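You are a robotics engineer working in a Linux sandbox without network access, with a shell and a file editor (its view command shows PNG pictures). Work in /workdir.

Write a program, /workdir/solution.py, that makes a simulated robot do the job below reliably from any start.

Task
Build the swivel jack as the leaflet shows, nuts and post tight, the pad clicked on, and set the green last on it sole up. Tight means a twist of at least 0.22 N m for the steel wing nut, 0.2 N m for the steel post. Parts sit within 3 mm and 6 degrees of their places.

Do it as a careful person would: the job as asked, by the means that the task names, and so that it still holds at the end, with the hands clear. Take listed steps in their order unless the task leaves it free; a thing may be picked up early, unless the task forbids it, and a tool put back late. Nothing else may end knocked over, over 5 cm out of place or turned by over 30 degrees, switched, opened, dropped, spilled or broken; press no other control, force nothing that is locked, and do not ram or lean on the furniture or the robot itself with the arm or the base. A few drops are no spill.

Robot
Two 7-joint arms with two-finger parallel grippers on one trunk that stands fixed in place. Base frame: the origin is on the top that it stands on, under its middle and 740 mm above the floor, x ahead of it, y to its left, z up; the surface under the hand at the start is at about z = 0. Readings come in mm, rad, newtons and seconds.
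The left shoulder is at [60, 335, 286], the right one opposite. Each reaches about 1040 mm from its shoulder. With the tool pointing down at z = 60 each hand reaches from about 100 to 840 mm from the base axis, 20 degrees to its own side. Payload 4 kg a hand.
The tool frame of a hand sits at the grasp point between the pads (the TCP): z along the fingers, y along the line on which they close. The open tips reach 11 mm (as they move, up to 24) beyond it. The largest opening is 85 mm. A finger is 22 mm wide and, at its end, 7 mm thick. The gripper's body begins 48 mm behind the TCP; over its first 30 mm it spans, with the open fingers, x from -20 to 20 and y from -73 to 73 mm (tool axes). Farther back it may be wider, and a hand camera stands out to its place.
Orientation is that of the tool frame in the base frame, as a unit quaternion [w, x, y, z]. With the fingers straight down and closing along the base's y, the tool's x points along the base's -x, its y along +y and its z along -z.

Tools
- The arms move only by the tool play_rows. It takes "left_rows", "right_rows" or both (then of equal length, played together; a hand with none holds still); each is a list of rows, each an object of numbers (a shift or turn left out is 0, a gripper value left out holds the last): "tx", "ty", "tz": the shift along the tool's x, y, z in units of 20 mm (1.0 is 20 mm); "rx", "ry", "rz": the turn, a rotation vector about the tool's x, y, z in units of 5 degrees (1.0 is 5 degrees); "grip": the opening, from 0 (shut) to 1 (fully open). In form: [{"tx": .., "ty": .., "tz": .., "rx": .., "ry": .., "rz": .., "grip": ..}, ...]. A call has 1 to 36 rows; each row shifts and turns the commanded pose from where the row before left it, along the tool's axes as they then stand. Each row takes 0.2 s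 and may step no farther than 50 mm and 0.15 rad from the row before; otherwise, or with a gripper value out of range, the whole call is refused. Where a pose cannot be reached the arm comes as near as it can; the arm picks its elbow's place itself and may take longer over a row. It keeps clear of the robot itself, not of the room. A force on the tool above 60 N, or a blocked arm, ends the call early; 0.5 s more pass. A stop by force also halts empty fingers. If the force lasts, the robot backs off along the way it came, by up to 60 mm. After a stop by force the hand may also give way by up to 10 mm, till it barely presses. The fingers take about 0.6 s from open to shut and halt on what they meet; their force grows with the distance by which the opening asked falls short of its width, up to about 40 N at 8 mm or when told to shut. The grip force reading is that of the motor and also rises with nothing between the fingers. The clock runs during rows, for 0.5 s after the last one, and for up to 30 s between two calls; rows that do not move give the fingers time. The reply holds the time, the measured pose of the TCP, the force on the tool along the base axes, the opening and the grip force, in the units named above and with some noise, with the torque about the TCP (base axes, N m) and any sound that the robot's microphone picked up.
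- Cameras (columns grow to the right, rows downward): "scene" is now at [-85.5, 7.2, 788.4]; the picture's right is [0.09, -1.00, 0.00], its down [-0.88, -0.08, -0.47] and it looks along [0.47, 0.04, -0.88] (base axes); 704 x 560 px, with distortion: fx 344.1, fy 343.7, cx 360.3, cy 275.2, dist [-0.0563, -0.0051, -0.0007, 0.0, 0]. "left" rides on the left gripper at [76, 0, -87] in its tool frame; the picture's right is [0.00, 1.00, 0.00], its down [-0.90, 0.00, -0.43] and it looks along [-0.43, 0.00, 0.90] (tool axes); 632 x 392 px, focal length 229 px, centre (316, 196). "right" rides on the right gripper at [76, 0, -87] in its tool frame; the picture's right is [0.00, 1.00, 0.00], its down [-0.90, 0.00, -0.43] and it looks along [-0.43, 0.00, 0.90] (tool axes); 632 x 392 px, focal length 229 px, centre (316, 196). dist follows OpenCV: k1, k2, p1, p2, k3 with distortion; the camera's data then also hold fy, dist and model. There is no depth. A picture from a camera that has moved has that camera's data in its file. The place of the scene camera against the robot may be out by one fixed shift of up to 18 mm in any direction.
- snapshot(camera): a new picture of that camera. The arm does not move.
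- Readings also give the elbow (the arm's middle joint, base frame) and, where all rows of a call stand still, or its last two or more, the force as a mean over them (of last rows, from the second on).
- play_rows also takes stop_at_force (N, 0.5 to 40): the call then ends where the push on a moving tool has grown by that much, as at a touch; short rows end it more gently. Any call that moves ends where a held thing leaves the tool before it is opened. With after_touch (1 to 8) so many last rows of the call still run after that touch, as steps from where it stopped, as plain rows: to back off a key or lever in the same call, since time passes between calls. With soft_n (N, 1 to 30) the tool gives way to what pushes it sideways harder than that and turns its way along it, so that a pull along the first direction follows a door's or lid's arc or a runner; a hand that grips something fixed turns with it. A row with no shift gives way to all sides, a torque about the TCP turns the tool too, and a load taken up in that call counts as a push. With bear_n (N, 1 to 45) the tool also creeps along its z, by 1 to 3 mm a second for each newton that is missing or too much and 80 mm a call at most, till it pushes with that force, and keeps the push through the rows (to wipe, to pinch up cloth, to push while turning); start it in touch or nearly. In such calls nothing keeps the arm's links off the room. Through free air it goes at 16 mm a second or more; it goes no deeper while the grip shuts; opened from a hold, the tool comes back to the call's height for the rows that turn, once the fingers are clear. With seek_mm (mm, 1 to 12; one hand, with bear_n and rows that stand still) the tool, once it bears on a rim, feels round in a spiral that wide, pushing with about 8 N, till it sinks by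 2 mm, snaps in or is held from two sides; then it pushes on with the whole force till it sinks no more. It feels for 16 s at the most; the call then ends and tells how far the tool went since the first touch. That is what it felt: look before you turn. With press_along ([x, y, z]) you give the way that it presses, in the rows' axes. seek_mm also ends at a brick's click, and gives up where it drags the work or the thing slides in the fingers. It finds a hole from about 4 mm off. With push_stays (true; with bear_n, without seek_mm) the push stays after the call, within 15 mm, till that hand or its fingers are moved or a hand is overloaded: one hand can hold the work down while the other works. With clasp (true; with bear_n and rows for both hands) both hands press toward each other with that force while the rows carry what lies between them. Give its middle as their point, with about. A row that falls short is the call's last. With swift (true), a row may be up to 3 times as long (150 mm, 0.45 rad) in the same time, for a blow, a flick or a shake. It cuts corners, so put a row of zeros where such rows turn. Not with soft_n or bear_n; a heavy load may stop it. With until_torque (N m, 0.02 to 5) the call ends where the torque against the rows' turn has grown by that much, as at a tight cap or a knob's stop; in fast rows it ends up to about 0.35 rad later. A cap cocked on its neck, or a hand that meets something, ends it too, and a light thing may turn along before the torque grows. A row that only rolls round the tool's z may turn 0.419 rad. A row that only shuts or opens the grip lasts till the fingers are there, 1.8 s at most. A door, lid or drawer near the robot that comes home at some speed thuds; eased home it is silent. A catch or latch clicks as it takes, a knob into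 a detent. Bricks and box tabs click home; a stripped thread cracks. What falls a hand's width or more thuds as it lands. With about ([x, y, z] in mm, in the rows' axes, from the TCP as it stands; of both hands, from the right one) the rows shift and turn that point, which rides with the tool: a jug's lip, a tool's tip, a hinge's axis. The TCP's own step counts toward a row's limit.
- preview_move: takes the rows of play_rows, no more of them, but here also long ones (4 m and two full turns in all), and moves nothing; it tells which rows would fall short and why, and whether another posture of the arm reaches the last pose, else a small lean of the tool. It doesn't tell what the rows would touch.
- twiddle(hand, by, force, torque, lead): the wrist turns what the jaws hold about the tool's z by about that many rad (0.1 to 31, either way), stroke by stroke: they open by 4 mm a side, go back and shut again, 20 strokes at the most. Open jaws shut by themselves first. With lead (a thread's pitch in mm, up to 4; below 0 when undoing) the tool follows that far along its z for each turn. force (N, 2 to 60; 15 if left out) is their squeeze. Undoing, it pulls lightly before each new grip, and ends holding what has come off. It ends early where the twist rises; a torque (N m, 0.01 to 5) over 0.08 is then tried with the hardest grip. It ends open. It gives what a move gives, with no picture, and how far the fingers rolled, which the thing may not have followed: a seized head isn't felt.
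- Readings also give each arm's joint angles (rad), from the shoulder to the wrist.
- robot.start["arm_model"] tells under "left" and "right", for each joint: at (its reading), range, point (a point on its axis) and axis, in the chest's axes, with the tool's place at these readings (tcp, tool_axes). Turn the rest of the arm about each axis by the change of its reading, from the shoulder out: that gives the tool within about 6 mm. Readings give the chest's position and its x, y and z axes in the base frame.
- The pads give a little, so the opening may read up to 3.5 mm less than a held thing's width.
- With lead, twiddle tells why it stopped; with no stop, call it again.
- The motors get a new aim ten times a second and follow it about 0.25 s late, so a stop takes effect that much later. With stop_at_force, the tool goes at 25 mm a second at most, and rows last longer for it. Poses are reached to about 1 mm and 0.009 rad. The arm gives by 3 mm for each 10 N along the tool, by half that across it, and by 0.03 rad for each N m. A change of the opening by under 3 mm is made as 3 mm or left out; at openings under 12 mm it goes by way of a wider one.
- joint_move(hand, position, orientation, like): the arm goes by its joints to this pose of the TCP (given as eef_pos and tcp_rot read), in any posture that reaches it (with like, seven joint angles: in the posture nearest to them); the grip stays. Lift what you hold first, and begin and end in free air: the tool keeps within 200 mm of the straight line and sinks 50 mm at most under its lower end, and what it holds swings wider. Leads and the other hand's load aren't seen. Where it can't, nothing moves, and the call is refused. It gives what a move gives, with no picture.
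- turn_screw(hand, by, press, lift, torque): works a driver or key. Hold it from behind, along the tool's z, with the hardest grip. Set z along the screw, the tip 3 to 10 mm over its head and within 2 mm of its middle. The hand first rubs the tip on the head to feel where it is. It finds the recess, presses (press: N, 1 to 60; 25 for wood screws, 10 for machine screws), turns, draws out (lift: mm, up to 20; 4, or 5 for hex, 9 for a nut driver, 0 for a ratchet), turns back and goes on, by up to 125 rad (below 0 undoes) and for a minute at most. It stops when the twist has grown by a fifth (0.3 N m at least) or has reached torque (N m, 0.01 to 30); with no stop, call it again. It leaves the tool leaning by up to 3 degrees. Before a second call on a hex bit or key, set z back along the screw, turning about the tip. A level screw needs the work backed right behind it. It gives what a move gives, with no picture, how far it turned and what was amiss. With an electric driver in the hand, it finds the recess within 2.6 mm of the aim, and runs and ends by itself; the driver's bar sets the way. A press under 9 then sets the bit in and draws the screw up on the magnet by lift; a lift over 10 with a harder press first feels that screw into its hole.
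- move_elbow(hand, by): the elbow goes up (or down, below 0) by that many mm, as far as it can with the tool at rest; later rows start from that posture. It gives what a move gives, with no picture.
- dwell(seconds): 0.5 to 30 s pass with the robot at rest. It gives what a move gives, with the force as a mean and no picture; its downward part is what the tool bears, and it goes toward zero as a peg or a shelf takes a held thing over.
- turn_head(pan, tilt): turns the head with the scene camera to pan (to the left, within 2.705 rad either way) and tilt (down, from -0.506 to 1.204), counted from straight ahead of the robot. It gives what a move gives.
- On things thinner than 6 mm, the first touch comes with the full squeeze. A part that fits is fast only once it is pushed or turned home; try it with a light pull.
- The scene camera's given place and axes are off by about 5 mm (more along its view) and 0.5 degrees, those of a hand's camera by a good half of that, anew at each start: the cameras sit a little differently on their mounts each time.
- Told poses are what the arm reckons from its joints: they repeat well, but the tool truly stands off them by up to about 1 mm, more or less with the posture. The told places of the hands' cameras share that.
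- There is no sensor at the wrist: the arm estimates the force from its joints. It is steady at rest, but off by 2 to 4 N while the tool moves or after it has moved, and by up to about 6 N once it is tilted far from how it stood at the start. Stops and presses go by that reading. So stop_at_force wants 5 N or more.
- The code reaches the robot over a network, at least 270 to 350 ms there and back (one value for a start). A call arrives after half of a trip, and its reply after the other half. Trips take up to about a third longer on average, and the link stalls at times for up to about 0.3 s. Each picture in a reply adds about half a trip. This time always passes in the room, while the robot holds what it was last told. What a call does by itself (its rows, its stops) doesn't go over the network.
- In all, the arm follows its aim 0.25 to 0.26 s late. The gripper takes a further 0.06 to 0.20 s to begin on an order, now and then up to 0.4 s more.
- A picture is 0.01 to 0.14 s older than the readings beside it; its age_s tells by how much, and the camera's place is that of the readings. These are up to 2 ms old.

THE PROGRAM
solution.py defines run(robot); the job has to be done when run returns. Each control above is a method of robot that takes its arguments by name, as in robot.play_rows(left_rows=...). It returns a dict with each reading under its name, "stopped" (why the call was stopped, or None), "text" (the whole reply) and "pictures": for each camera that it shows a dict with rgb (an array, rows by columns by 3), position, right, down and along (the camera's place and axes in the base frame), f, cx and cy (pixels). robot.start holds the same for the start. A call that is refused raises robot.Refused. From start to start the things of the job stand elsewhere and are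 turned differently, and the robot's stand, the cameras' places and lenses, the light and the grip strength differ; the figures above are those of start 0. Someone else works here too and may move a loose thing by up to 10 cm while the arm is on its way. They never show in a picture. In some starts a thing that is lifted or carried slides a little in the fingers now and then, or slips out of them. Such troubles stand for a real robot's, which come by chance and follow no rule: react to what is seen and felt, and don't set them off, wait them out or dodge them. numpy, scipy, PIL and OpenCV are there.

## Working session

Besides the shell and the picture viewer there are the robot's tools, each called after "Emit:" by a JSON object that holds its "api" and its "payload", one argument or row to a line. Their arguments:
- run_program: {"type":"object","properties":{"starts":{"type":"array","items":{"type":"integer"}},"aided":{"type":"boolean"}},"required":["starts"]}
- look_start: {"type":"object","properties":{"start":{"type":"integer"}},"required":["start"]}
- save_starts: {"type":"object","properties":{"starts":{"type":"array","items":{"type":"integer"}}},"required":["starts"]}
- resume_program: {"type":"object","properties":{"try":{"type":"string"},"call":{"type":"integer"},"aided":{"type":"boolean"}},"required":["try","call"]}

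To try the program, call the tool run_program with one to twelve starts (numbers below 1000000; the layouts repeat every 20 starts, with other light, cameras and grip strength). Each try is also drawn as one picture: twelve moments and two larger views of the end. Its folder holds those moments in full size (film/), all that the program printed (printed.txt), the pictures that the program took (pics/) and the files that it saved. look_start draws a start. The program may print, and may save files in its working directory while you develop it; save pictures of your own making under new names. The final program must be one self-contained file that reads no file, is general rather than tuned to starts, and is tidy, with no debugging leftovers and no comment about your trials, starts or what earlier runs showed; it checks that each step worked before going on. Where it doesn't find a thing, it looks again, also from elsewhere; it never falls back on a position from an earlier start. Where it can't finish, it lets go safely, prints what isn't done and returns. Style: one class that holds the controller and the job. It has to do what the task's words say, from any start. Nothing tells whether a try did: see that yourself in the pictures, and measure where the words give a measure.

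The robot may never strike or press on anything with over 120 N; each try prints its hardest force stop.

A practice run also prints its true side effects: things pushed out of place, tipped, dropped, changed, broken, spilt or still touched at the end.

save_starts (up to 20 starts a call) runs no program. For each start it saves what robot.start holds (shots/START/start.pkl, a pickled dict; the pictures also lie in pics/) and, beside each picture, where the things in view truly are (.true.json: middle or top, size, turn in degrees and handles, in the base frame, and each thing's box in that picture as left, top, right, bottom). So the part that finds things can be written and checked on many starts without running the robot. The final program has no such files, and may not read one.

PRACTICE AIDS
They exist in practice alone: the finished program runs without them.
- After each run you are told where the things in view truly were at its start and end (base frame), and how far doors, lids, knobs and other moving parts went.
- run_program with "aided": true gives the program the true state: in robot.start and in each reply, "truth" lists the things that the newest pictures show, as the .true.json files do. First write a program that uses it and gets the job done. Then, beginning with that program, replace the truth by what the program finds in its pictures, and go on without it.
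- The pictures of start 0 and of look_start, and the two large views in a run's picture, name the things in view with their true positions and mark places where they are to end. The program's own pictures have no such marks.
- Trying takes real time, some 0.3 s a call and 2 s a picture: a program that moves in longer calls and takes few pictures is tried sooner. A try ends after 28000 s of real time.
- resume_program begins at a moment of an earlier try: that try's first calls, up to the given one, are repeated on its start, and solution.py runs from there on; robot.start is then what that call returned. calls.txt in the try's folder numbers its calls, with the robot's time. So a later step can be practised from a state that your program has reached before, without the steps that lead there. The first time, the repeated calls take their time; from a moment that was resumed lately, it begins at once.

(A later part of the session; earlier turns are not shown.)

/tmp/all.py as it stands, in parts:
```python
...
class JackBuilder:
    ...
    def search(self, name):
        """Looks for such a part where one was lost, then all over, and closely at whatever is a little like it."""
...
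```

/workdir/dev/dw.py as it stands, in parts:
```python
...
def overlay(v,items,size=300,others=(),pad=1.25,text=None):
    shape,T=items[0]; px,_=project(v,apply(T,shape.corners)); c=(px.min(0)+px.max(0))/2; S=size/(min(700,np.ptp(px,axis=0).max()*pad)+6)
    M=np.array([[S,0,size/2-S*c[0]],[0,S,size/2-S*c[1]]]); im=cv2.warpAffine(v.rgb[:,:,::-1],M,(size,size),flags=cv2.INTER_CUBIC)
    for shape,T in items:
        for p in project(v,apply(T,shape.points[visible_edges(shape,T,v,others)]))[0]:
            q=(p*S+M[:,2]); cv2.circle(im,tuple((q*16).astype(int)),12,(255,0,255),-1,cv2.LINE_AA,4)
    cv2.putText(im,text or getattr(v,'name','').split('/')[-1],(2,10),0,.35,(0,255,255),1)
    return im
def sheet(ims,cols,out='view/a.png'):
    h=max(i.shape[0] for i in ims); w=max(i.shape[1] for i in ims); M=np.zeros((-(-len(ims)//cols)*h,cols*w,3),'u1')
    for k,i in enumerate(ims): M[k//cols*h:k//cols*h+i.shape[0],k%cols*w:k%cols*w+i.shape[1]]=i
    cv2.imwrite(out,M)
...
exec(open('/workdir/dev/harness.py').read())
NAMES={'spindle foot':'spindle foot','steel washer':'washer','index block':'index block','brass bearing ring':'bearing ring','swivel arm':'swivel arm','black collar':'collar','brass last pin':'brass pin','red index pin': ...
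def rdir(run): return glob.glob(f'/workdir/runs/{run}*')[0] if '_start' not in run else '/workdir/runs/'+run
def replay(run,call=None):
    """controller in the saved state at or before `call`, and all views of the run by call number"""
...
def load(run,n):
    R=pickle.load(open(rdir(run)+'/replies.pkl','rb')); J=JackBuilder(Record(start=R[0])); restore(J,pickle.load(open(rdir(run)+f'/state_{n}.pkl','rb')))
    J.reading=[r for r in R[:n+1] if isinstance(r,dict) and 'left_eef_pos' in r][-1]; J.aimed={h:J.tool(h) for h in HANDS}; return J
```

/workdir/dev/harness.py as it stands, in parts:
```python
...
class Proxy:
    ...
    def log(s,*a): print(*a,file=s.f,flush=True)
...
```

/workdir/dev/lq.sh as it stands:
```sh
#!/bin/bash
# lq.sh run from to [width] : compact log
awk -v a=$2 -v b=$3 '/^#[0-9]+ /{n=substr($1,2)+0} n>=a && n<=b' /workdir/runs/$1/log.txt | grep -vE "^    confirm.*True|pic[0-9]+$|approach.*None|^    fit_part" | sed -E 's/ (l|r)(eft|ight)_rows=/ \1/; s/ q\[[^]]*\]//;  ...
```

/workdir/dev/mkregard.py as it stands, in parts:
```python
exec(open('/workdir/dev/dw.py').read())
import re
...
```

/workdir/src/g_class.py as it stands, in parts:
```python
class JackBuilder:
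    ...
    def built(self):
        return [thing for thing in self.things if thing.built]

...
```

```bash
cd /workdir && grep -E "^#(17|443) " runs/044_start180/log.txt | cut -c1-600; cat > /tmp/v.py <<'E'
exec(open('/workdir/dev/dw.py').read())
J,V=replay('044_start180',429)
ks=[k for k in V if 428<=k<=482]; print(ks)
def im(k):
    i=V[k].rgb[:,:,::-1][20:330,130:500].copy(); cv2.putText(i,V[k].name,(2,14),0,.5,(0,255,255),1); return i
sheet([im(k) for k in ks if k not in(432,436)][:12],4)
R=pickle.load(open('runs/044_start180/replies.pkl','rb')); print(R[443]['text']); print(R[443]['kw'])
E
python3 /tmp/v.py; sed -n 275,440p src/i_put.py
```

```text
#17 t37 c0  right_rows=29 p[121.3, -300.8, 400.5] F[-0.5, 0.4, -1.6] M[-0.25, -0.11, -0.14] w85.2 g0.1 q[-1.0, 0.6, -3.0, 2.0, 0.3, 2.0, -2.4] stops so far: 1 stopped in row 10 (right hand): the arm was blocked (arm near the robot's body); the commanded pose is now the measured one
#443 t898 c0  right_rows=1 p[250.5, 45.1, 114.1] F[0.1, -0.1, 0.4] M[-0.37, -0.02, -0.01] w26.8 g0.7 q[1.2, 0.5, 0.2, 1.9, -0.2, 0.8, -1.5] stops so far: 2, the hardest at 60 N stopped in row 1 (right hand): the force on the tool passed its limit at 60 N (the readings are from after the stop); the commanded pose is now the measured one
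[429, 432, 436, 440, 447, 453, 456, 461, 466, 469, 473, 479, 482]
time_s: 898.0
left_eef_pos: [335.4, 639.2, 289.6]
left_tcp_rot: [0.001, 0.915, 0.404, 0.001]
left_wrist_force: [0.0, -1.0, -0.6]
left_mean force: [0.0, -1.05, -0.67]
left_moment: [0.2, 0.04, 0.1]
left_gripper_width: 85.2
left_grasp_force: 0.1
left_joint angles: [-0.415, 0.293, 0.578, 1.609, -0.168, 1.29, 0.188]
left_elbow: [172.2, 385.9, 688.1]
right_eef_pos: [250.5, 45.1, 114.1]
right_tcp_rot: [0.0, 0.966, -0.26, -0.004]
right_wrist_force: [0.1, -0.1, 0.4]
right_mean force: [-1.53, 1.69, 3.07]
right_moment: [-0.37, -0.02, -0.01]
right_gripper_width: 26.8
right_grasp_force: 0.7
right_joint angles: [1.243, 0.513, 0.209, 1.883, -0.157, 0.763, -1.471]
right_elbow: [132.0, -135.0, 652.1]
right joints allow a turn about the tool's z of: [2.269, -5.76]
chest position: [-0.1, -0.1, 285.8]
chest axes: [[1.0, 0.0, 0.0], [0.0, 1.0, 0.0], [0.0, 0.0, 1.0]]
head pan, tilt: [0.148, 1.07]
stops so far: 2, the hardest at 60 N
stopped in row 1 (right hand): the force on the tool passed its limit at 60 N (the readings are from after the stop); the commanded pose is now the measured one
{'right_rows': [{'tx': 0.0, 'ty': 0.0, 'tz': 0.0, 'rx': 0.0, 'ry': 0.0, 'rz': 0.0, 'grip': 0.31176470588235294}]}
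    def tighten(self, hand, thread, left):
        """Runs the thing down its thread in half turns, slowly at the end, until it withstands the twist."""
        for _ in range(24):
            left = left if left > 10 else self.regrip(hand, thread)
            if not left or not self.gripping(hand):
                break
            close = thread.depth < 3
            left = self.wind(hand, thread, left, 5 if close else 23, until_torque=0.4 if close else 0.7)
            if self.gripping(hand) and (left > 10 or self.reading["stopped"]):
                left, thread.depth = left - 4 + self.wind(hand, thread, 4, 2), 0
                if self.twist(hand) > TIGHT:
                    return True
                self.set_opening(hand, 0)
            if not self.gripping(hand):
                break
        self.let_go(hand, 50)
        return False

    def press_hub(self, arm, hand, T):
        """Pushes the swivel arm's hub down the spindle, on which it tends to cock, with a fingertip on each side."""
        top = pose(apply(T, (-4, 0, 14 + finger_tip(21))), upright(self.aimed[hand])[:3, :3])
        self.set_opening(hand, 21)
        self.lower(hand, top, 28, -3, 12)
        for options in ({}, dict(seek_mm=3), dict(seek_mm=5)):
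            if self.height_over(hand, top) > 1.5:
                self.press(hand, 25, **options)
        down = self.height_over(hand, top) < 1.5
        self.glide(hand, shifted(top, 60 * UP), 15)
        self.set_opening(hand, FULLY_OPEN)
        return down and self.seated(arm, hand, T)

    def line_up(self, hand, T):
        """Squeezes the pad together with the equally wide saddle under it from two sides, which centres it."""
        at = pose(apply(T, (0, 0, finger_tip(36) - 3)), upright(self.aimed[hand])[:3, :3])
        self.set_opening(hand, 62)
        if not self.glide(hand, at, 5, stop_at_force=9):
            for turn in (0, np.copysign(90, winding(hand, at))):
                self.follow(hand, rolled(at, turn))
                self.set_opening(hand, 0)
                self.set_opening(hand, 62)
        self.rise(hand, 45)

    def click_on(self, pad, hand, T):
        """Presses the pad onto its peg with the shut fingertips, harder and harder until it is heard to snap."""
        height = 0
        for again in (False, True, True):
            if self.snapped:
                break
            if again:
                self.line_up(hand, T)
            top = pose(apply(T, (0, 0, 12 + finger_tip(0))), upright(self.aimed[hand])[:3, :3])
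            self.set_opening(hand, 0)
            self.lower(hand, top, 9, -4, 7)
            height = self.height_over(hand, top)
            for force in (15, 28, 45) if abs(height) < 2.5 else ():
                if not self.snapped:
                    self.press(hand, force)
                if not self.snapped and force == 45:
                    self.rise(hand, -2.5, 1)
            self.glide(hand, shifted(top, 50 * UP), 15)
            self.set_opening(hand, 50)
        return abs(height) < 2.5 and self.seated(pad, hand, T)

    def lock_arm(self, pin, hand, T):
        """Takes the index pin from above and swings the arm with it, until it sinks into the block's middle hole."""
        arm = next(thing for thing in self.things if thing.name == "swivel arm")
        home, knob = pose((SPINDLE, 0, 36)), pose((INDEX - SPINDLE, 0, 42 + finger_tip(18)))
        grips = [(either, knob @ pointing_down(yaw)) for either in HANDS for yaw in (0, 180)]
        grips.sort(key=lambda pair: strain_at(pair[0], arm.T @ pair[1]) + overwound(pair[0], arm.T @ pair[1])
                   + 0.5 * (pair[0] != hand))
        pin.T = T
        for hand, grip in grips:
            self.make_way(hand)
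            if not self.travel(hand, shifted(arm.T @ grip, 55 * UP), [shifted(arm.T @ grip, -16 * UP)], FULLY_OPEN):
                continue
            view = self.look(hand)
            self.refit_bed(view)
            self.refit(view, arm)
            swivel = yaw_between(self.bed.T, arm.T)
            arc = [self.bed.T @ home @ spin(turn) @ grip for turn in np.linspace(swivel, 0, 2 + int(abs(swivel) / 3))]
            goal = shifted(arc[-1], -16 * UP)
            self.follow(hand, between(self.aimed[hand], arc[0], 5), 45, stop_at_force=9)
            self.set_opening(hand, 0)
            found = self.width(hand) > 10
            if found:
                self.follow(hand, arc[1:] + between(arc[-1], goal, 2), stop_at_force=9)
                if self.height_over(hand, goal) > 8:
                    self.press(hand, 10, seek_mm=3)
                self.set_opening(hand, 30)
            else:  # it has dropped in by itself, and the shut tips press it home
                self.glide(hand, shifted(arc[0], -9 * UP), 1.2, stop_at_force=12)
            self.rise(hand, 60)
            if self.seated(pin, hand, self.bed.T @ pose((INDEX, 0, 20))):
                arm.on_bed = home
                self.move_bed(self.bed.T)
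                return True
            if not found:
                break
        return False

    def let_go(self, hand, rise):
        thing = self.held[hand]
        thing.T = self.settled(thing.shape, self.levelled(thing.shape, self.tool(hand) @ thing.in_hand))
        thing.hand, thing.views, self.held[hand] = None, [], None
        self.set_opening(hand, thing.width + (5 if finger_under(self.aimed[hand]) else 9))
        if finger_under(self.aimed[hand]):
            self.glide(hand, drawn_up(self.aimed[hand], 45), 4)
        self.rise(hand, rise)

    def lift(self, hand, by):
        """Lifts what the hand holds, or lets go of it if it turns out to be stuck fast."""
        start = self.aimed[hand]
        if self.glide(hand, shifted(start, by * UP), 5, stop_at_force=14):
            if self.holding(hand) and self.height_over(hand, start) < 10:
                self.glide(hand, start, 5)
                self.let_go(hand, 30)
            self.rise(hand, by, 5)

    def seated(self, thing, hand, T):
        """Looks, if need be from another side, whether the thing sits at T, and if so counts it as built."""
        shape, thing.on_bed, least = thing.shape, inverse(self.bed.T) @ T, 0.24 if thing.name == "washer" else 0.17
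        for again in (False, True):
            view = self.look_at(hand, T[:3, 3], distance=200 + shape.radius) if again else self.look(hand)
            if view is not None:
                thing.built = True
                self.refit_bed(view)
                self.refit(view, thing)
                support = edge_support(shape, thing.T, [view], self.obstacles(thing))
                thing.built = support > least and shows_colour(shape, thing.T, view)
                if thing.built:
                    return True
        return False

    def complete(self, hand, place, goal):
        """Fixes the held thing in its place, lets go and checks it. If that fails, the hand may still hold it."""
        thing = self.held[hand]
        seat = goal @ thing.in_hand
        if not place.fix(hand, place, goal):
            self.lift(hand, place.entry + 15)
            return False
        turn = spin(yaw_between(goal, self.tool(hand)))
        self.let_go(hand, place.entry - place.drop + 45)
        return not place.on or place.finish(thing, hand, pose(seat[:3, 3], (turn @ seat)[:3, :3]))

    def deliver(self, hand, seat, place):
        """Takes the held thing to the place and puts it there, from another side if the first does not serve."""
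        thing = self.held[hand]
        for _ in range(place.tries):
            goal = self.aim(hand, place, seat)
            if goal is not None:
                seat = goal @ thing.in_hand
                if slant_of(goal) > place.slant + 5:
                    break
                if self.complete(hand, place, goal):
                    return True
                if place.fine:
                    break
            if not self.holding(hand):
                break
            grip = inverse(thing.in_hand)
            self.shun(hand, seat @ grip)
            seat = (self.landing(hand, thing, place, grip, thing.width, self.tool(hand)) or (0, seat))[1]
        return False

    def perch(self, hand, thing, place):
        """Looks for the thing anywhere on the shaft or thread of its place. Returns its pose, or None."""
```

View /workdir/view/a.png

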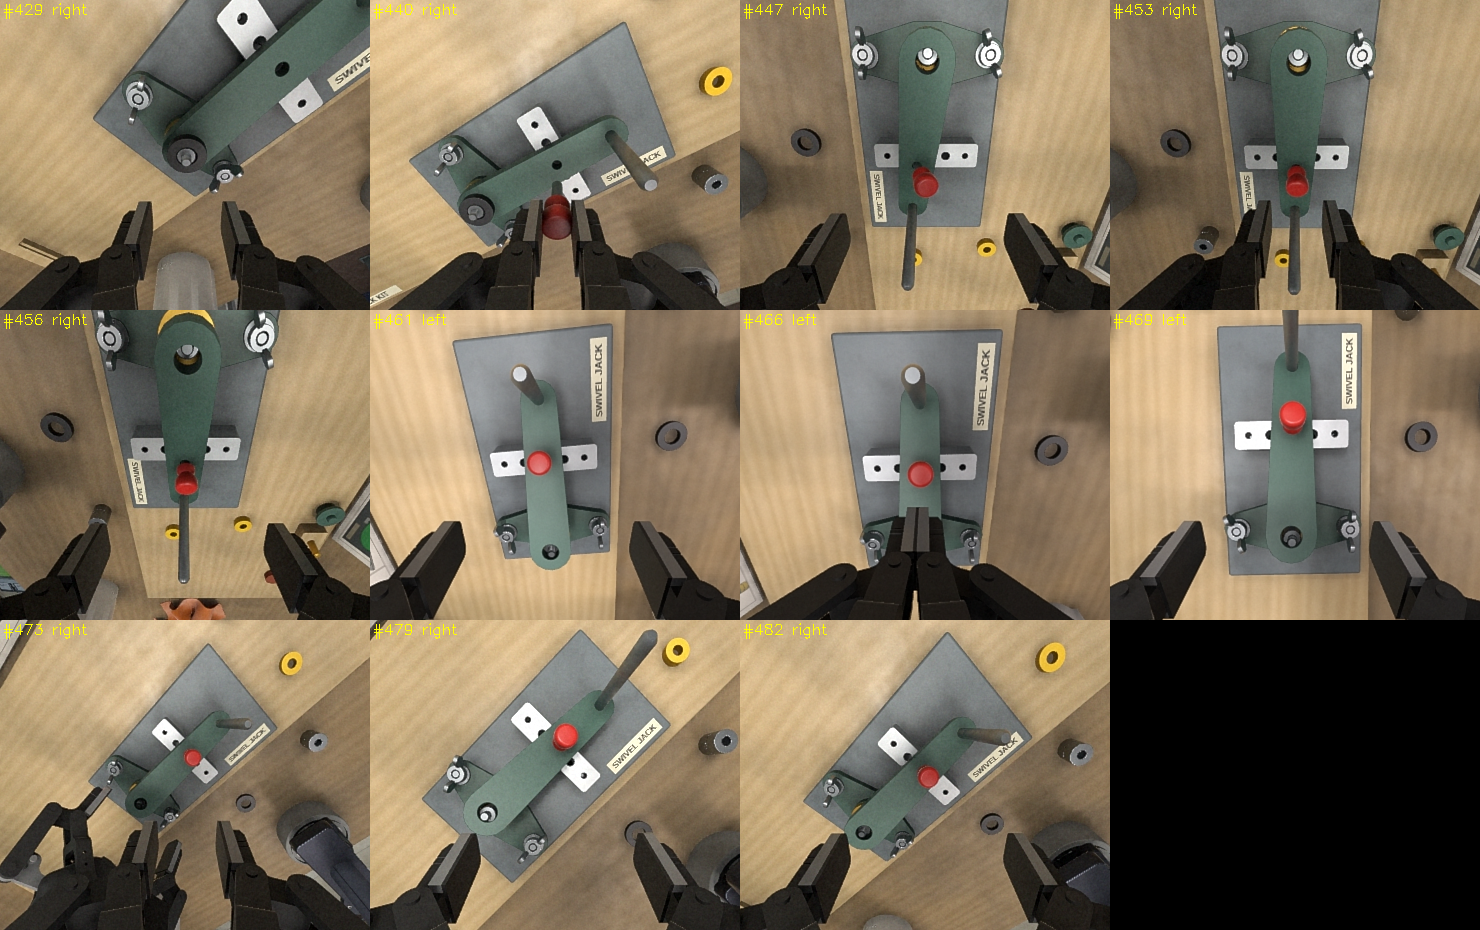

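```bash
cd /workdir && dev/lq.sh 044_start180 672 740 130 | grep -v "preview_move" | sed 's/stops so far.*N//' | head -70; cat > /tmp/v.py <<'E'
exec(open('/workdir/dev/dw.py').read())
J,V=replay('044_start180',686)
ks=[k for k in V if 560<=k<=740]; print(ks)
T={t.name:t for t in J.built()}
def im(k):
    return overlay(V[k],[(T['swivel arm'].shape,T['swivel arm'].T)],370)
sheet([im(k) for k in (562,636,663,674,686,697,709,712) if k in V],4)
E
python3 /tmp/v.py
```

```text
#673 t1326 r9 p[246.0,-3.2,226.6] F[-2.7,0.6,1.0] Mz-0.15 w20.8 
 regard sleeve still [-0.4 0.8 0.1] turn -0.3 sup 0.62
 refit_bed [0.2 0.4 -0.1] yaw-0.04 sup0.61 True
 refit swivel arm [0.5 ] sup0.15
#675 t1329 c1 r3 p[247.2,-2.6,193.7] F[-2.1,0.5,1.4] Mz-0.29 w20.8 
#676 t1331 r23 sf=9 p[246.3,-1.9,189.0] F[-2.3,0.9,1.5] Mz-0.04 w20.5  r8 FORCE
 lower h=85.9 of 88 off(tool) [-34.5 1. ]
#677 t1332 r1 p[246.2,-2.1,190.9] F[-2.5,0.6,-0.9] Mz-0.11 w20.5 
#678 t1350 r3 bear_n=14 seek_mm=4 p[245.5,-3.0,188.6] F[0.3,1.6,6.6] Mz-0.1 w20.5 the right tool went since the first touch: [-0.6
#679 t1350 r1 p[245.2,-3.3,188.7] F[0.7,1.6,5.3] Mz-0.18 w20.5 
#680 t1369 r3 bear_n=14 seek_mm=6 p[244.2,-7.6,107.3] F[-4.0,2.3,1.9] Mz-0.1 w20.5 the right tool went since the first touch: [-0.
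 slide_in right . [246.3 -2.9 103.1 40.2 151.1 -8.6] -> True 
#681 t1371 r1 p[244.1,-7.7,107.2] F[-4.5,2.9,1.9] Mz-0.09 w29.5 
#682 t1373 r7 p[243.6,-7.4,240.8] F[-2.3,1.9,-1.4] Mz-0.3 w29.5 
 refit_bed [-0.1 0. 0.1] yaw0.01 sup0.64 True
 refit sleeve [0. 0. -0.] sup0.15
#685 t1376 r6 p[306.9,-38.8,185.4] F[-0.9,3.1,0.3] Mz0.04 w84.8 
 refit_bed [0.1 -0.8 0. ] yaw-0.00 sup0.62 True
 refit sleeve [0.1 ] sup0.21
 seated <sleeve [250.4 -5.9 64. -0.1] s0.35> right [250.4 -5.1 63.9 -0.1] -> True 
===== fit_part sleeve done at call 686 t 1375.8
#688 t1379 r4 p[231.9,-117.5,103.3] F[-0.7,2.2,0.2] Mz0.09 w84.8 
 approach <spacer [233. -117.2 12.1 -1.7] s0.58> . -> <plan right.9 at[233. -117.2 38.1] lean0 slant0 open42.4> 
#691 t1384 r15 sf=9 p[233.2,-116.8,38.2] F[-2.9,1.8,2.2] Mz-0.09 w42.8 
#692 t1386 r1 p[233.2,-116.8,38.1] F[-3.0,1.8,2.2] Mz-0.09 w24.5 
 held spacer w24.5 in_hand [-0.4 0.2 21.1] seems [-0.3 -0. 0.3] turn -2.2
#694 t1389 r8 sf=14 p[233.4,-117.0,78.5] F[-2.0,1.8,-0.4] Mz-0.13 w24.5 
 take -> True 
#696 t1391 r7 p[249.5,-5.5,214.0] F[-1.6,2.7,0.5] Mz-0.13 w24.5 
 regard spacer still [-0.5 -0. 0.1] turn 1.2 sup 0.61
 refit_bed [-0.2 0.4 0.2] yaw0.03 sup0.63 True
 refit swivel arm [0.7 ] sup0.27
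#698 t1393 r3 p[249.0,-5.2,181.4] F[-1.2,3.8,1.5] Mz-0.14 w24.5 
#699 t1396 r12 sf=9 p[248.6,-6.1,175.9] F[-1.6,2.9,2.0] Mz-0.09 w24.5  r8 FORCE
 lower h=27.7 of 30 off(tool) [-0.1 -0.5]
#700 t1397 r1 p[248.8,-5.7,178.0] F[-1.5,3.4,-0.2] Mz-0.17 w24.5 
#701 t1414 r3 bear_n=14 seek_mm=4 p[250.2,-8.0,175.1] F[1.7,4.5,7.7] Mz-0.14 w24.5 the right tool went since the first touch: [1.3
#702 t1415 r1 p[249.1,-8.5,175.5] F[-0.2,4.1,4.0] Mz0.01 w24.5 
#703 t1423 r3 bear_n=14 seek_mm=6 p[246.7,-12.1,145.4] F[-2.0,1.6,2.1] Mz-0.02 w24.5 the right tool went since the first touch: [-
 slide_in right . [248.7 -5.4 148.2 -46.4 -173.7 -0.1] -> True 
#704 t1425 r1 p[246.7,-12.0,145.3] F[-2.0,1.8,0.2] Mz-0.03 w33.2 
#705 t1426 r4 p[246.1,-11.8,220.1] F[-2.5,2.6,-0.6] Mz-0.09 w33.2 
 refit_bed [-0.1 0.2 -0.1] yaw0.02 sup0.63 True
 refit spacer [0.1 0.2 0. ] sup0.16
#708 t1428 r3 p[305.0,-37.5,227.2] F[0.2,3.9,-0.9] Mz0.02 w85.2 
 refit_bed [0.6 -0.4 -0. ] yaw-0.06 sup0.62 True
 refit spacer [0. 0.1 0. ] sup0.15
 seated <spacer [249.6 -5.5 122. -0.2] s0.58> right [249.1 -5.5 122.1 -0.1] -> False 
#711 t1431 r3 p[249.3,-5.3,217.5] F[-1.7,3.5,0.3] Mz-0.11 w42.5 
 refit_bed [-0.5 0.4 0. ] yaw0.02 sup0.62 True
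 perch right <spacer [249.6 -5.5 122. -0.2] s0.58> . -> None 
 rescue right <spacer [249.6 -5.5 122. -0.2] s0.58> . -> False 
#714 t1435 r8 p[334.2,-99.1,102.6] F[-0.6,4.0,-0.5] Mz-0.06 w84.8 
 approach <spacer [334.2 -99.3 12.1 -3. ] s0.59> . -> <plan right.8 at[334.2 -99.3 38.1] lean0 slant0 open42.4> 
#717 t1441 r14 sf=9 p[334.0,-99.2,37.8] F[-0.6,2.0,2.2] Mz0.03 w42.5 
#718 t1442 r1 p[334.1,-99.2,38.1] F[-0.6,1.9,2.3] Mz0.02 w24.8 
 held spacer w24.8 in_hand [-0.2 0.4 20.7] seems [-0.5 0. 0.6] turn -2.0
#720 t1445 r8 sf=14 p[334.1,-99.4,77.5] F[-1.2,1.3,-3.0] Mz-0.18 w24.8 
 take -> True 
#722 t1448 r7 p[249.8,-5.9,213.0] F[-3.8,1.7,-0.7] Mz-0.04 w24.8 
 regard spacer still [-0. -0.2 0.5] turn 1.5 sup 0.61
 refit_bed [-0.1 0.1 -0.1] yaw0.03 sup0.63 True
 refit swivel arm [1.3 ] sup0.40
#724 t1450 r3 p[247.9,-5.4,179.8] F[-2.8,2.8,0.1] Mz-0.07 w24.8 
#725 t1453 r12 sf=9 p[246.8,-6.0,175.0] F[-3.5,2.7,0.3] Mz0.01 w24.8  r8 FORCE
 lower h=27.3 of 30 off(tool) [0.4 -0.8]
#726 t1454 r1 p[246.9,-5.8,177.2] F[-3.2,3.4,-1.2] Mz0.06 w24.8 
#727 t1472 r3 bear_n=14 seek_mm=4 p[246.2,-9.5,174.3] F[1.0,6.1,6.0] Mz-0.08 w24.8 the right tool went since the first touch: [0.0
#728 t1473 r1 p[246.0,-9.6,174.4] F[-0.1,6.5,2.6] Mz-0.06 w24.8 
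#729 t1479 r3 bear_n=14 seek_mm=6 p[247.4,-11.6,155.2] F[-1.4,2.0,2.1] Mz0.02 w24.5 the right tool went since the first touch: [1.
[562, 565, 569, 574, 578, 581, 636, 640, 644, 649, 653, 656, 663, 666, 670, 674, 683, 686, 689, 693, 697, 706, 709, 712, 715, 719, 723, 733]
```

View /workdir/view/a.png

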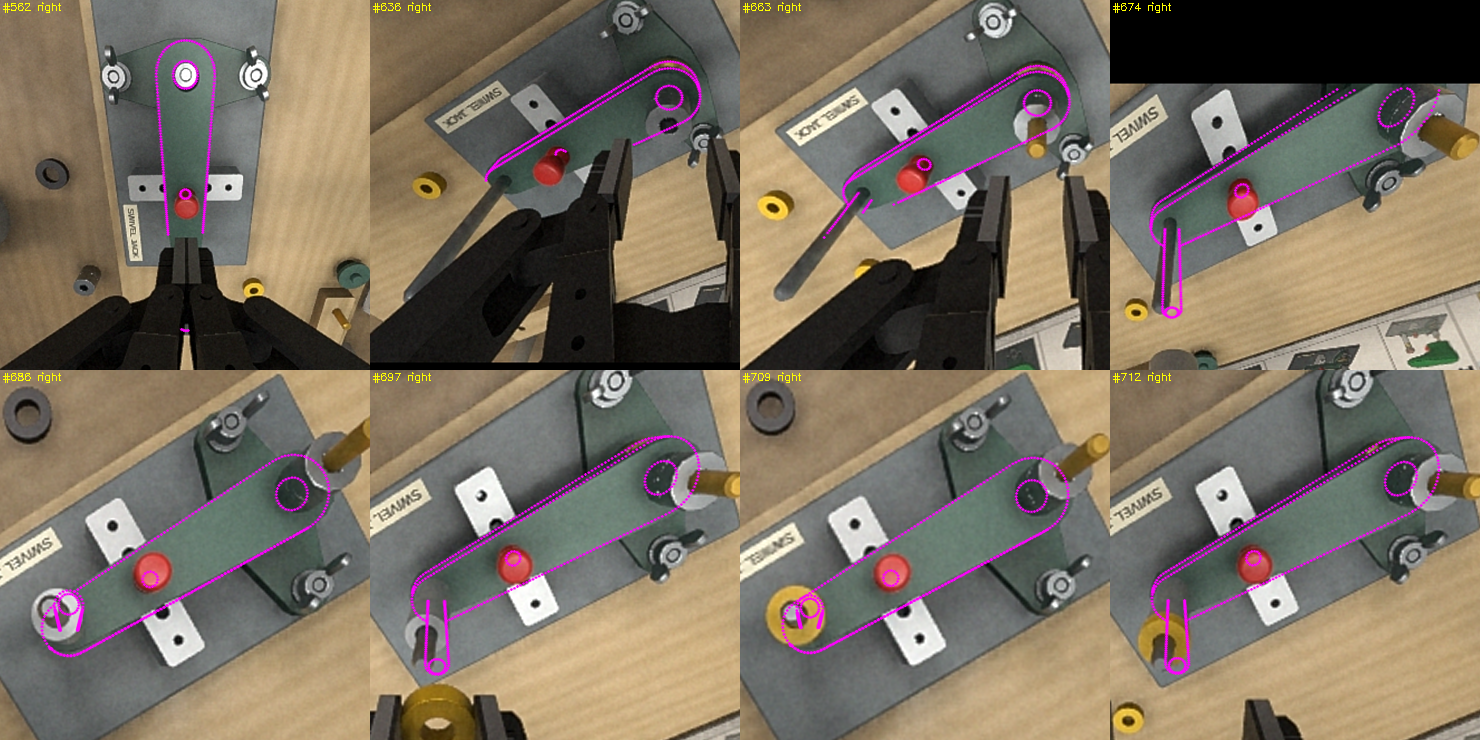

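```bash
cd /workdir && grep -l "arm was blocked" runs/0[34]*/log.txt; for r in 038_start120 040_start60 043_start160 044_start180 044_start169; do echo $r; grep -E "^#([0-9]|1[0-9]|2[0-2]) t" runs/$r/log.txt | sed -E 's/ F\[.*q\[/ q[/; s/ c[0-9]+ //' | cut -c1-130 | tail -n +3; done
cat > /tmp/la.py <<'E'
import glob,re
for f in sorted(glob.glob('runs/04[234]*/log.txt')+glob.glob('runs/038*/log.txt')):
    L=open(f).read().split('\n'); e=[i for i,l in enumerate(L) if l.startswith('    lock_arm')]
    if not e: continue
    e=e[0]; s=max(i for i in range(e) if L[i].startswith('    start_in'))
    ws=[re.search(r' w([\d.]+)',l).group(1) for l in L[s:e] if '_rows=1 ' in l]
    sup=[l.split('sup')[1] for l in L[s:e] if 'refit swivel' in l or 'refit index pin' in l]
    later=[l.split('sup')[1] for l in L[e:] if 'refit swivel' in l]
    print(f[5:17],ws[1:2],sup,later[:5],sum('seek_mm' in l for l in L[e:]))
E
python3 /tmp/la.py
```

```text
runs/044_start180/log.txt
038_start120
#7 t17 right_rows=9 p[317.8, -250.6, 205.4] q[0.6, 0.1, -0.1, 2.2, 0.4, 1.0, -2.2] 
#10 t21 right_rows=10 p[196.1, -303.2, 212.8] q[0.3, -0.1, 0.4, 2.3, -0.1, 1.1, -0.4] 
#13 t26 right_rows=14 p[37.6, -167.1, 204.5] q[0.1, -0.8, -1.2, 2.3, -0.4, 1.3, -1.4] 
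#15 t30move_elbow hand=right by=140.32367350094032 p[37.1, -167.4, 204.7] q[0.2, -0.1, -1.7, 2.3, 0.1, 1.1, -2.4] 
#17 t41 right_rows=29 p[427.8, -742.7, 330.3] q[0.1, 0.3, 1.2, 1.9, -0.8, 0.5, 0.7] 
#18 t45joint_move hand=right p[427.9, -743.6, 330.4] q[-0.8, 0.2, 0.0, 1.9, -0.0, 0.4, 0.0] 
#20 t52 right_rows=26 p[226.5, -26.6, 152.0] q[0.2, 0.3, -0.8, 2.3, 0.0, 0.3, 0.5] 
040_start60
#7 t17 right_rows=9 p[340.0, -259.1, 204.5] q[-1.5, -0.8, -1.4, 2.1, -0.5, 1.1, -0.9] 
#9 t21move_elbow hand=right by=118.9274516445154 p[339.8, -260.2, 204.5] q[-2.1, -0.2, -2.6, 2.1, 0.3, 0.9, -1.9] 
#11 t23 right_rows=5 p[162.6, -213.9, 205.5] q[-1.6, -0.0, -2.7, 2.3, 0.2, 1.1, -2.6] 
#14 t29 right_rows=21 p[426.7, -744.5, 329.8] q[-1.8, 0.5, -1.5, 1.9, 1.2, 0.7, -1.0] 
#15 t34joint_move hand=right p[428.0, -744.0, 329.8] q[-0.9, 0.2, -0.0, 1.9, -0.0, 0.4, 0.0] 
#17 t42 right_rows=29 p[60.2, -174.7, 204.4] q[-0.5, -1.4, -0.6, 2.3, -0.6, 1.8, -0.4] 
#19 t47move_elbow hand=right by=374.46947903506384 p[60.3, -174.2, 204.8] q[0.3, -0.2, -1.4, 2.3, 0.1, 1.1, -2.2] 
#21 t52 right_rows=14 p[251.8, -34.3, 156.1] q[0.2, 0.3, -0.7, 2.3, -0.1, 0.3, 0.7] 
043_start160
#7 t13 right_rows=5 p[427.1, -336.2, 278.5] q[2.5, -0.2, 2.4, 1.8, 0.1, 1.2, 1.7] 
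#9 t17 right_rows=16 p[327.1, -216.7, 204.7] q[2.3, 0.4, 2.1, 2.4, -0.4, 0.6, 0.1] 
#12 t23 right_rows=19 p[429.8, -743.9, 329.3] q[1.4, -0.3, 2.0, 1.9, 0.7, 0.4, -0.5] 
#13 t29joint_move hand=right p[427.9, -743.7, 329.5] q[-0.8, 0.2, 0.1, 1.9, -0.0, 0.4, 0.0] 
#15 t34 right_rows=18 p[335.2, -267.8, 206.2] q[0.4, 0.1, -0.2, 2.2, 0.4, 1.0, -2.1] 
#18 t38 right_rows=5 p[159.2, -222.9, 205.0] q[0.7, -0.0, -0.5, 2.3, 0.2, 1.1, -2.7] 
#20 t41 right_rows=5 p[158.9, -223.9, 204.9] q[0.7, -0.0, -0.5, 2.3, 0.2, 1.1, -1.4] 
#22 t46 right_rows=15 p[54.3, -185.6, 204.8] q[0.3, -0.4, -1.3, 2.3, -0.1, 1.1, -1.9] 
044_start180
#7 t16 right_rows=9 p[320.8, -264.8, 204.6] q[-1.6, -1.1, -1.1, 2.2, -0.7, 1.3, -0.5] 
#9 t22move_elbow hand=right by=220.23290009552022 p[320.4, -265.0, 204.7] q[-2.1, -0.1, -2.6, 2.2, 0.3, 0.9, -1.9] 
#11 t25 right_rows=10 p[198.6, -317.2, 211.3] q[-2.1, 0.2, -2.0, 2.3, 0.0, 1.1, -0.5] 
#14 t29 right_rows=9 p[39.3, -182.4, 203.8] q[-1.1, 0.0, -3.1, 2.3, 0.3, 1.1, -2.6] 
#17 t37 right_rows=29 p[121.3, -300.8, 400.5] q[-1.0, 0.6, -3.0, 2.0, 0.3, 2.0, -2.4] stops so far: 1 stopped in row 10 (right han
#19 t42 right_rows=11 p[334.2, -640.0, 290.5] q[-1.6, 0.9, -1.8, 1.6, 0.9, 1.8, -0.9] stops so far: 1
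#20 t48joint_move hand=right p[427.7, -744.0, 329.8] q[-0.9, 0.2, -0.0, 1.9, -0.0, 0.4, 0.0] stops so far: 1
#22 t54 right_rows=26 p[231.0, -39.0, 155.3] q[0.2, 0.2, -0.8, 2.3, -0.0, 0.3, 0.6] stops so far: 1
044_start169
#5 t16 right_rows=26 p[327.3, -182.1, 204.5] q[1.2, -0.0, 0.4, 2.3, 0.4, 0.6, -1.1] 
#8 t19 right_rows=9 p[335.6, -234.7, 204.1] q[1.2, 0.2, 0.6, 2.1, 0.3, 1.0, -2.0] 
#11 t22 right_rows=5 p[158.5, -193.2, 205.4] q[1.6, 0.0, 0.3, 2.3, 0.2, 1.2, -2.7] 
#14 t26 right_rows=13 p[116.8, -183.4, 218.8] q[1.9, -0.3, 0.5, 2.4, 0.2, 1.0, -1.5] 
#17 t32 right_rows=14 p[244.8, -10.7, 154.2] q[1.3, 0.2, 0.4, 2.3, -0.7, 0.5, 1.3] 
#20 t36 right_rows=14 p[191.0, 76.7, 198.9] q[2.0, 0.6, 1.2, 1.8, -0.6, 1.2, -0.7] 
038_start120 ['0.0'] ['0.38', '0.44'] ['0.37', '0.34'] 1
038_start121 ['0.0'] ['0.48', '0.56'] ['0.45', '0.48', '0.50', '0.46'] 0
038_start122 ['0.0'] ['0.40', '0.38'] ['0.34', '0.34', '0.43', '0.35'] 0
038_start123 ['0.0'] ['0.43', '0.33'] ['0.49', '0.44', '0.42', '0.42'] 0
038_start124 ['17.7'] ['0.49', '0.48'] ['0.53', '0.50', '0.47', '0.45'] 0
038_start125 ['0.0'] ['0.43', '0.07', '0.03', '0.50', '0.10', '0.05', '0.42', '0.09', '0.11', '0.36', '0.06', '0.13'] ['0.54', '0.40', '0.47', '0.41', '0.41'] 1
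038_start126 ['0.0'] ['0.40', '0.44'] ['0.34', '0.40', '0.37', '0.37'] 0
038_start127 ['0.0'] ['0.34', '0.21'] ['0.36', '0.35', '0.32', '0.38'] 0
038_start129 ['0.0'] ['0.45', '0.47'] ['0.42', '0.39', '0.48', '0.42'] 2
038_start132 ['0.0'] ['0.41', '0.45'] ['0.43', '0.36', '0.35', '0.40'] 0
038_start137 ['0.0'] ['0.40', '0.45'] ['0.33', '0.40', '0.43', '0.44'] 1
038_start138 ['0.0'] ['0.36', '0.40'] ['0.33', '0.28', '0.28', '0.36'] 1
042_start150 ['0.0'] ['0.43', '0.49'] ['0.45', '0.37', '0.46', '0.43'] 0
042_start151 ['17.5'] ['0.36', '0.45'] ['0.35', '0.35', '0.36', '0.33'] 1
042_start152 ['0.0'] ['0.43', '0.46'] ['0.34', '0.38', '0.40', '0.41'] 0
042_start153 ['0.0'] ['0.49', '0.47'] ['0.51', '0.52', '0.42', '0.41'] 0
042_start154 ['0.0'] ['0.32', '0.35'] ['0.40', '0.29', '0.34', '0.31'] 0
042_start155 ['0.0'] ['0.45', '0.52'] ['0.36', '0.41', '0.39', '0.31', '0.35'] 6
042_start156 ['0.0'] ['0.37', '0.49'] ['0.52', '0.49', '0.49', '0.48'] 2
042_start157 ['0.0'] ['0.31', '0.40'] ['0.34', '0.39', '0.38', '0.35'] 0
042_start158 ['0.0'] ['0.43', '0.16', '0.09'] ['0.49', '0.44', '0.42', '0.47', '0.48'] 6
042_start159 ['0.0'] ['0.48', '0.54'] ['0.52', '0.42', '0.43', '0.41'] 1
043_start160 ['0.0'] ['0.39', '0.21'] ['0.32', '0.37', '0.34', '0.29'] 0
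043_start161 ['0.0'] ['0.47', '0.47'] [] 0
043_start163 ['0.0'] ['0.52', '0.44'] ['0.39', '0.51', '0.46', '0.39'] 0
043_start164 ['0.0'] ['0.37', '0.43'] ['0.43', '0.34', '0.38', '0.39'] 0
044_start165 ['0.0'] ['0.49', '0.53'] ['0.50', '0.48', '0.48', '0.51'] 1
044_start166 ['0.0'] ['0.42', '0.48'] ['0.44', '0.48', '0.41', '0.40'] 0
044_start167 ['0.0'] ['0.34', '0.15', '0.15'] ['0.34', '0.37', '0.41', '0.32', '0.40'] 0
044_start168 ['0.0'] ['0.52', '0.58'] ['0.52', '0.60', '0.46', '0.46'] 0
044_start169 ['0.0'] ['0.33', '0.38'] ['0.30', '0.30', '0.38', '0.30'] 0
044_start170 ['0.0'] ['0.37', '0.53'] ['0.35', '0.31', '0.28', '0.33'] 1
044_start172 ['0.0'] ['0.47', '0.54'] ['0.51', '0.47', '0.47', '0.46'] 1
044_start176 ['0.0'] ['0.41', '0.47'] ['0.54', '0.47', '0.56', '0.49'] 0
044_start178 ['17.9'] ['0.29', '0.23'] ['0.29', '0.27', '0.27', '0.37'] 1
044_start180 ['15.5'] ['0.25', '0.13', '0.07', '0.35', '0.12', '0.08'] ['0.13', '0.36', '0.35', '0.15', '0.27'] 28
```

```bash
cd /workdir && dev/lq.sh 044_start167 430 459 130 | grep -v "preview_move"; cat > /tmp/v.py <<'E'
exec(open('/workdir/dev/dw.py').read())
J,V=replay('044_start167',458)
ks=[k for k in V if 428<=k<=458]; print(ks)
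T={t.name:t for t in J.built()}
def im(k):
    return overlay(V[k],[(T[n].shape,T[n].T) for n in ('index pin','swivel arm','index block')],370,pad=3.2)
sheet([im(k) for k in ks],4)
E
python3 /tmp/v.py
```

```text
#431 t858 l28 p[317.2,94.9,159.8] F[1.0,1.5,0.9] Mz0.18 w17.7 
 regard index pin SLID [0.5 -1.1 -0.6] turn -1.2 sup 0.53
 refit_bed [1.2 0.5 -0.7] yaw-0.06 sup0.38 True
 refit swivel arm [-0. -0.1 -0. ] sup0.46
#433 t860 l3 p[316.7,95.1,125.4] F[-1.6,0.6,1.6] Mz0.13 w17.7 
#434 t863 l8 sf=6 p[317.6,95.3,113.0] F[-0.5,1.3,0.8] Mz0.11 w17.7 
 lower h=20.2 of 30 off(tool) [-11.2 -0.3]
 start_in left . [317.2 95. 92.8 -171.8 0.3 53.6] -> True 
#435 t864 l1 p[317.6,95.2,113.3] F[-0.5,1.3,1.1] Mz0.11 w26.4 
#436 t865 l3 p[317.6,94.6,168.6] F[-1.2,1.2,0.6] Mz-0.02 w26.4 
#438 t870 l19 p[303.0,95.2,170.3] F[-1.5,1.5,2.1] Mz0.19 w85.2 
 refit_bed [-0.4 0.4 0.6] yaw0.03 sup0.54 True
 refit swivel arm [0. 0.2 -0. ] sup0.34
#440 t874 c1 l11 sf=9 p[300.5,97.2,116.5] F[0.0,-0.9,1.5] Mz0.16 w45.2 
#441 t876 l1 p[300.5,97.1,116.7] F[0.0,-0.9,1.6] Mz0.16 w0.0 
#442 t878 l8 sf=12 p[300.9,95.9,110.1] F[1.4,-0.2,7.7] Mz0.2 w0.0 
#443 t880 l3 p[300.1,97.3,168.4] F[-1.4,0.6,0.7] Mz0.04 w0.0 
 refit_bed [-0.2 -0.1 0.1] yaw-0.00 sup0.55 True
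 refit index pin [-0.1 ] sup0.15
#446 t882 l2 p[302.3,110.8,168.5] F[-2.0,0.5,1.8] Mz0.21 w84.8 
 refit_bed [0. 0.9 -0.2] yaw0.06 sup0.52 True
 refit index pin [-0.2 -0.1 0. ] sup0.15
 seated <index pin [301.3 97. 33.7 -90.1] s0.45> left [301.7 96.3 33.8 -90.2] -> False 
 lock_arm <index pin [301.3 97. 33.7 -90.1] s0.45> left [302.5 95.7 33.2 179.9] -> False 
#449 t885 l5 p[305.0,111.5,163.7] F[-0.4,0.7,1.7] Mz0.26 w35.2 
 refit_bed [-0. 0.6 -0.2] yaw0.09 sup0.45 True
 perch left <index pin [301.3 97. 33.7 -90.1] s0.45> . -> [300.7 97.9 34.3 1.4 -0.5 -90.3] 
#452 t888 l7 p[300.0,97.3,170.7] F[-0.1,2.3,1.8] Mz-0.01 w85.2 
 refit_bed [0. -1.2 0.4] yaw-0.13 sup0.54 True
 refit swivel arm [-0. -0.1 -0. ] sup0.34
#454 t892 l11 sf=9 p[300.1,96.9,115.5] F[0.1,0.9,2.1] Mz0.16 w45.2 
#455 t893 l1 p[299.9,97.0,115.6] F[0.0,0.9,2.1] Mz0.16 w0.0 
#456 t895 l8 sf=12 p[301.2,96.4,109.6] F[0.7,1.5,7.5] Mz0.06 w0.0 
#457 t897 l3 p[299.9,96.5,167.1] F[-1.3,0.5,1.9] Mz0.14 w0.0 
 refit_bed [0.2 -0.1 -0. ] yaw-0.01 sup0.55 True
 refit index pin [-0.3 -0.2 0. ] sup0.31
 seated <index pin [301.4 96.2 33.9 -90.2] s0.45> left [301.6 96.5 33.9 -90.1] -> True 
 lock_arm <index pin [301.4 96.2 33.9 -90.2] s0.45> left [300.2 97.7 33.5 -90.3] -> True 
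 rescue left <index pin [301.4 96.2 33.9 -90.2] s0.45> . -> True 
===== fit_part index pin done at call 458 t 896.7
[432, 439, 444, 447, 450, 453, 458]
```

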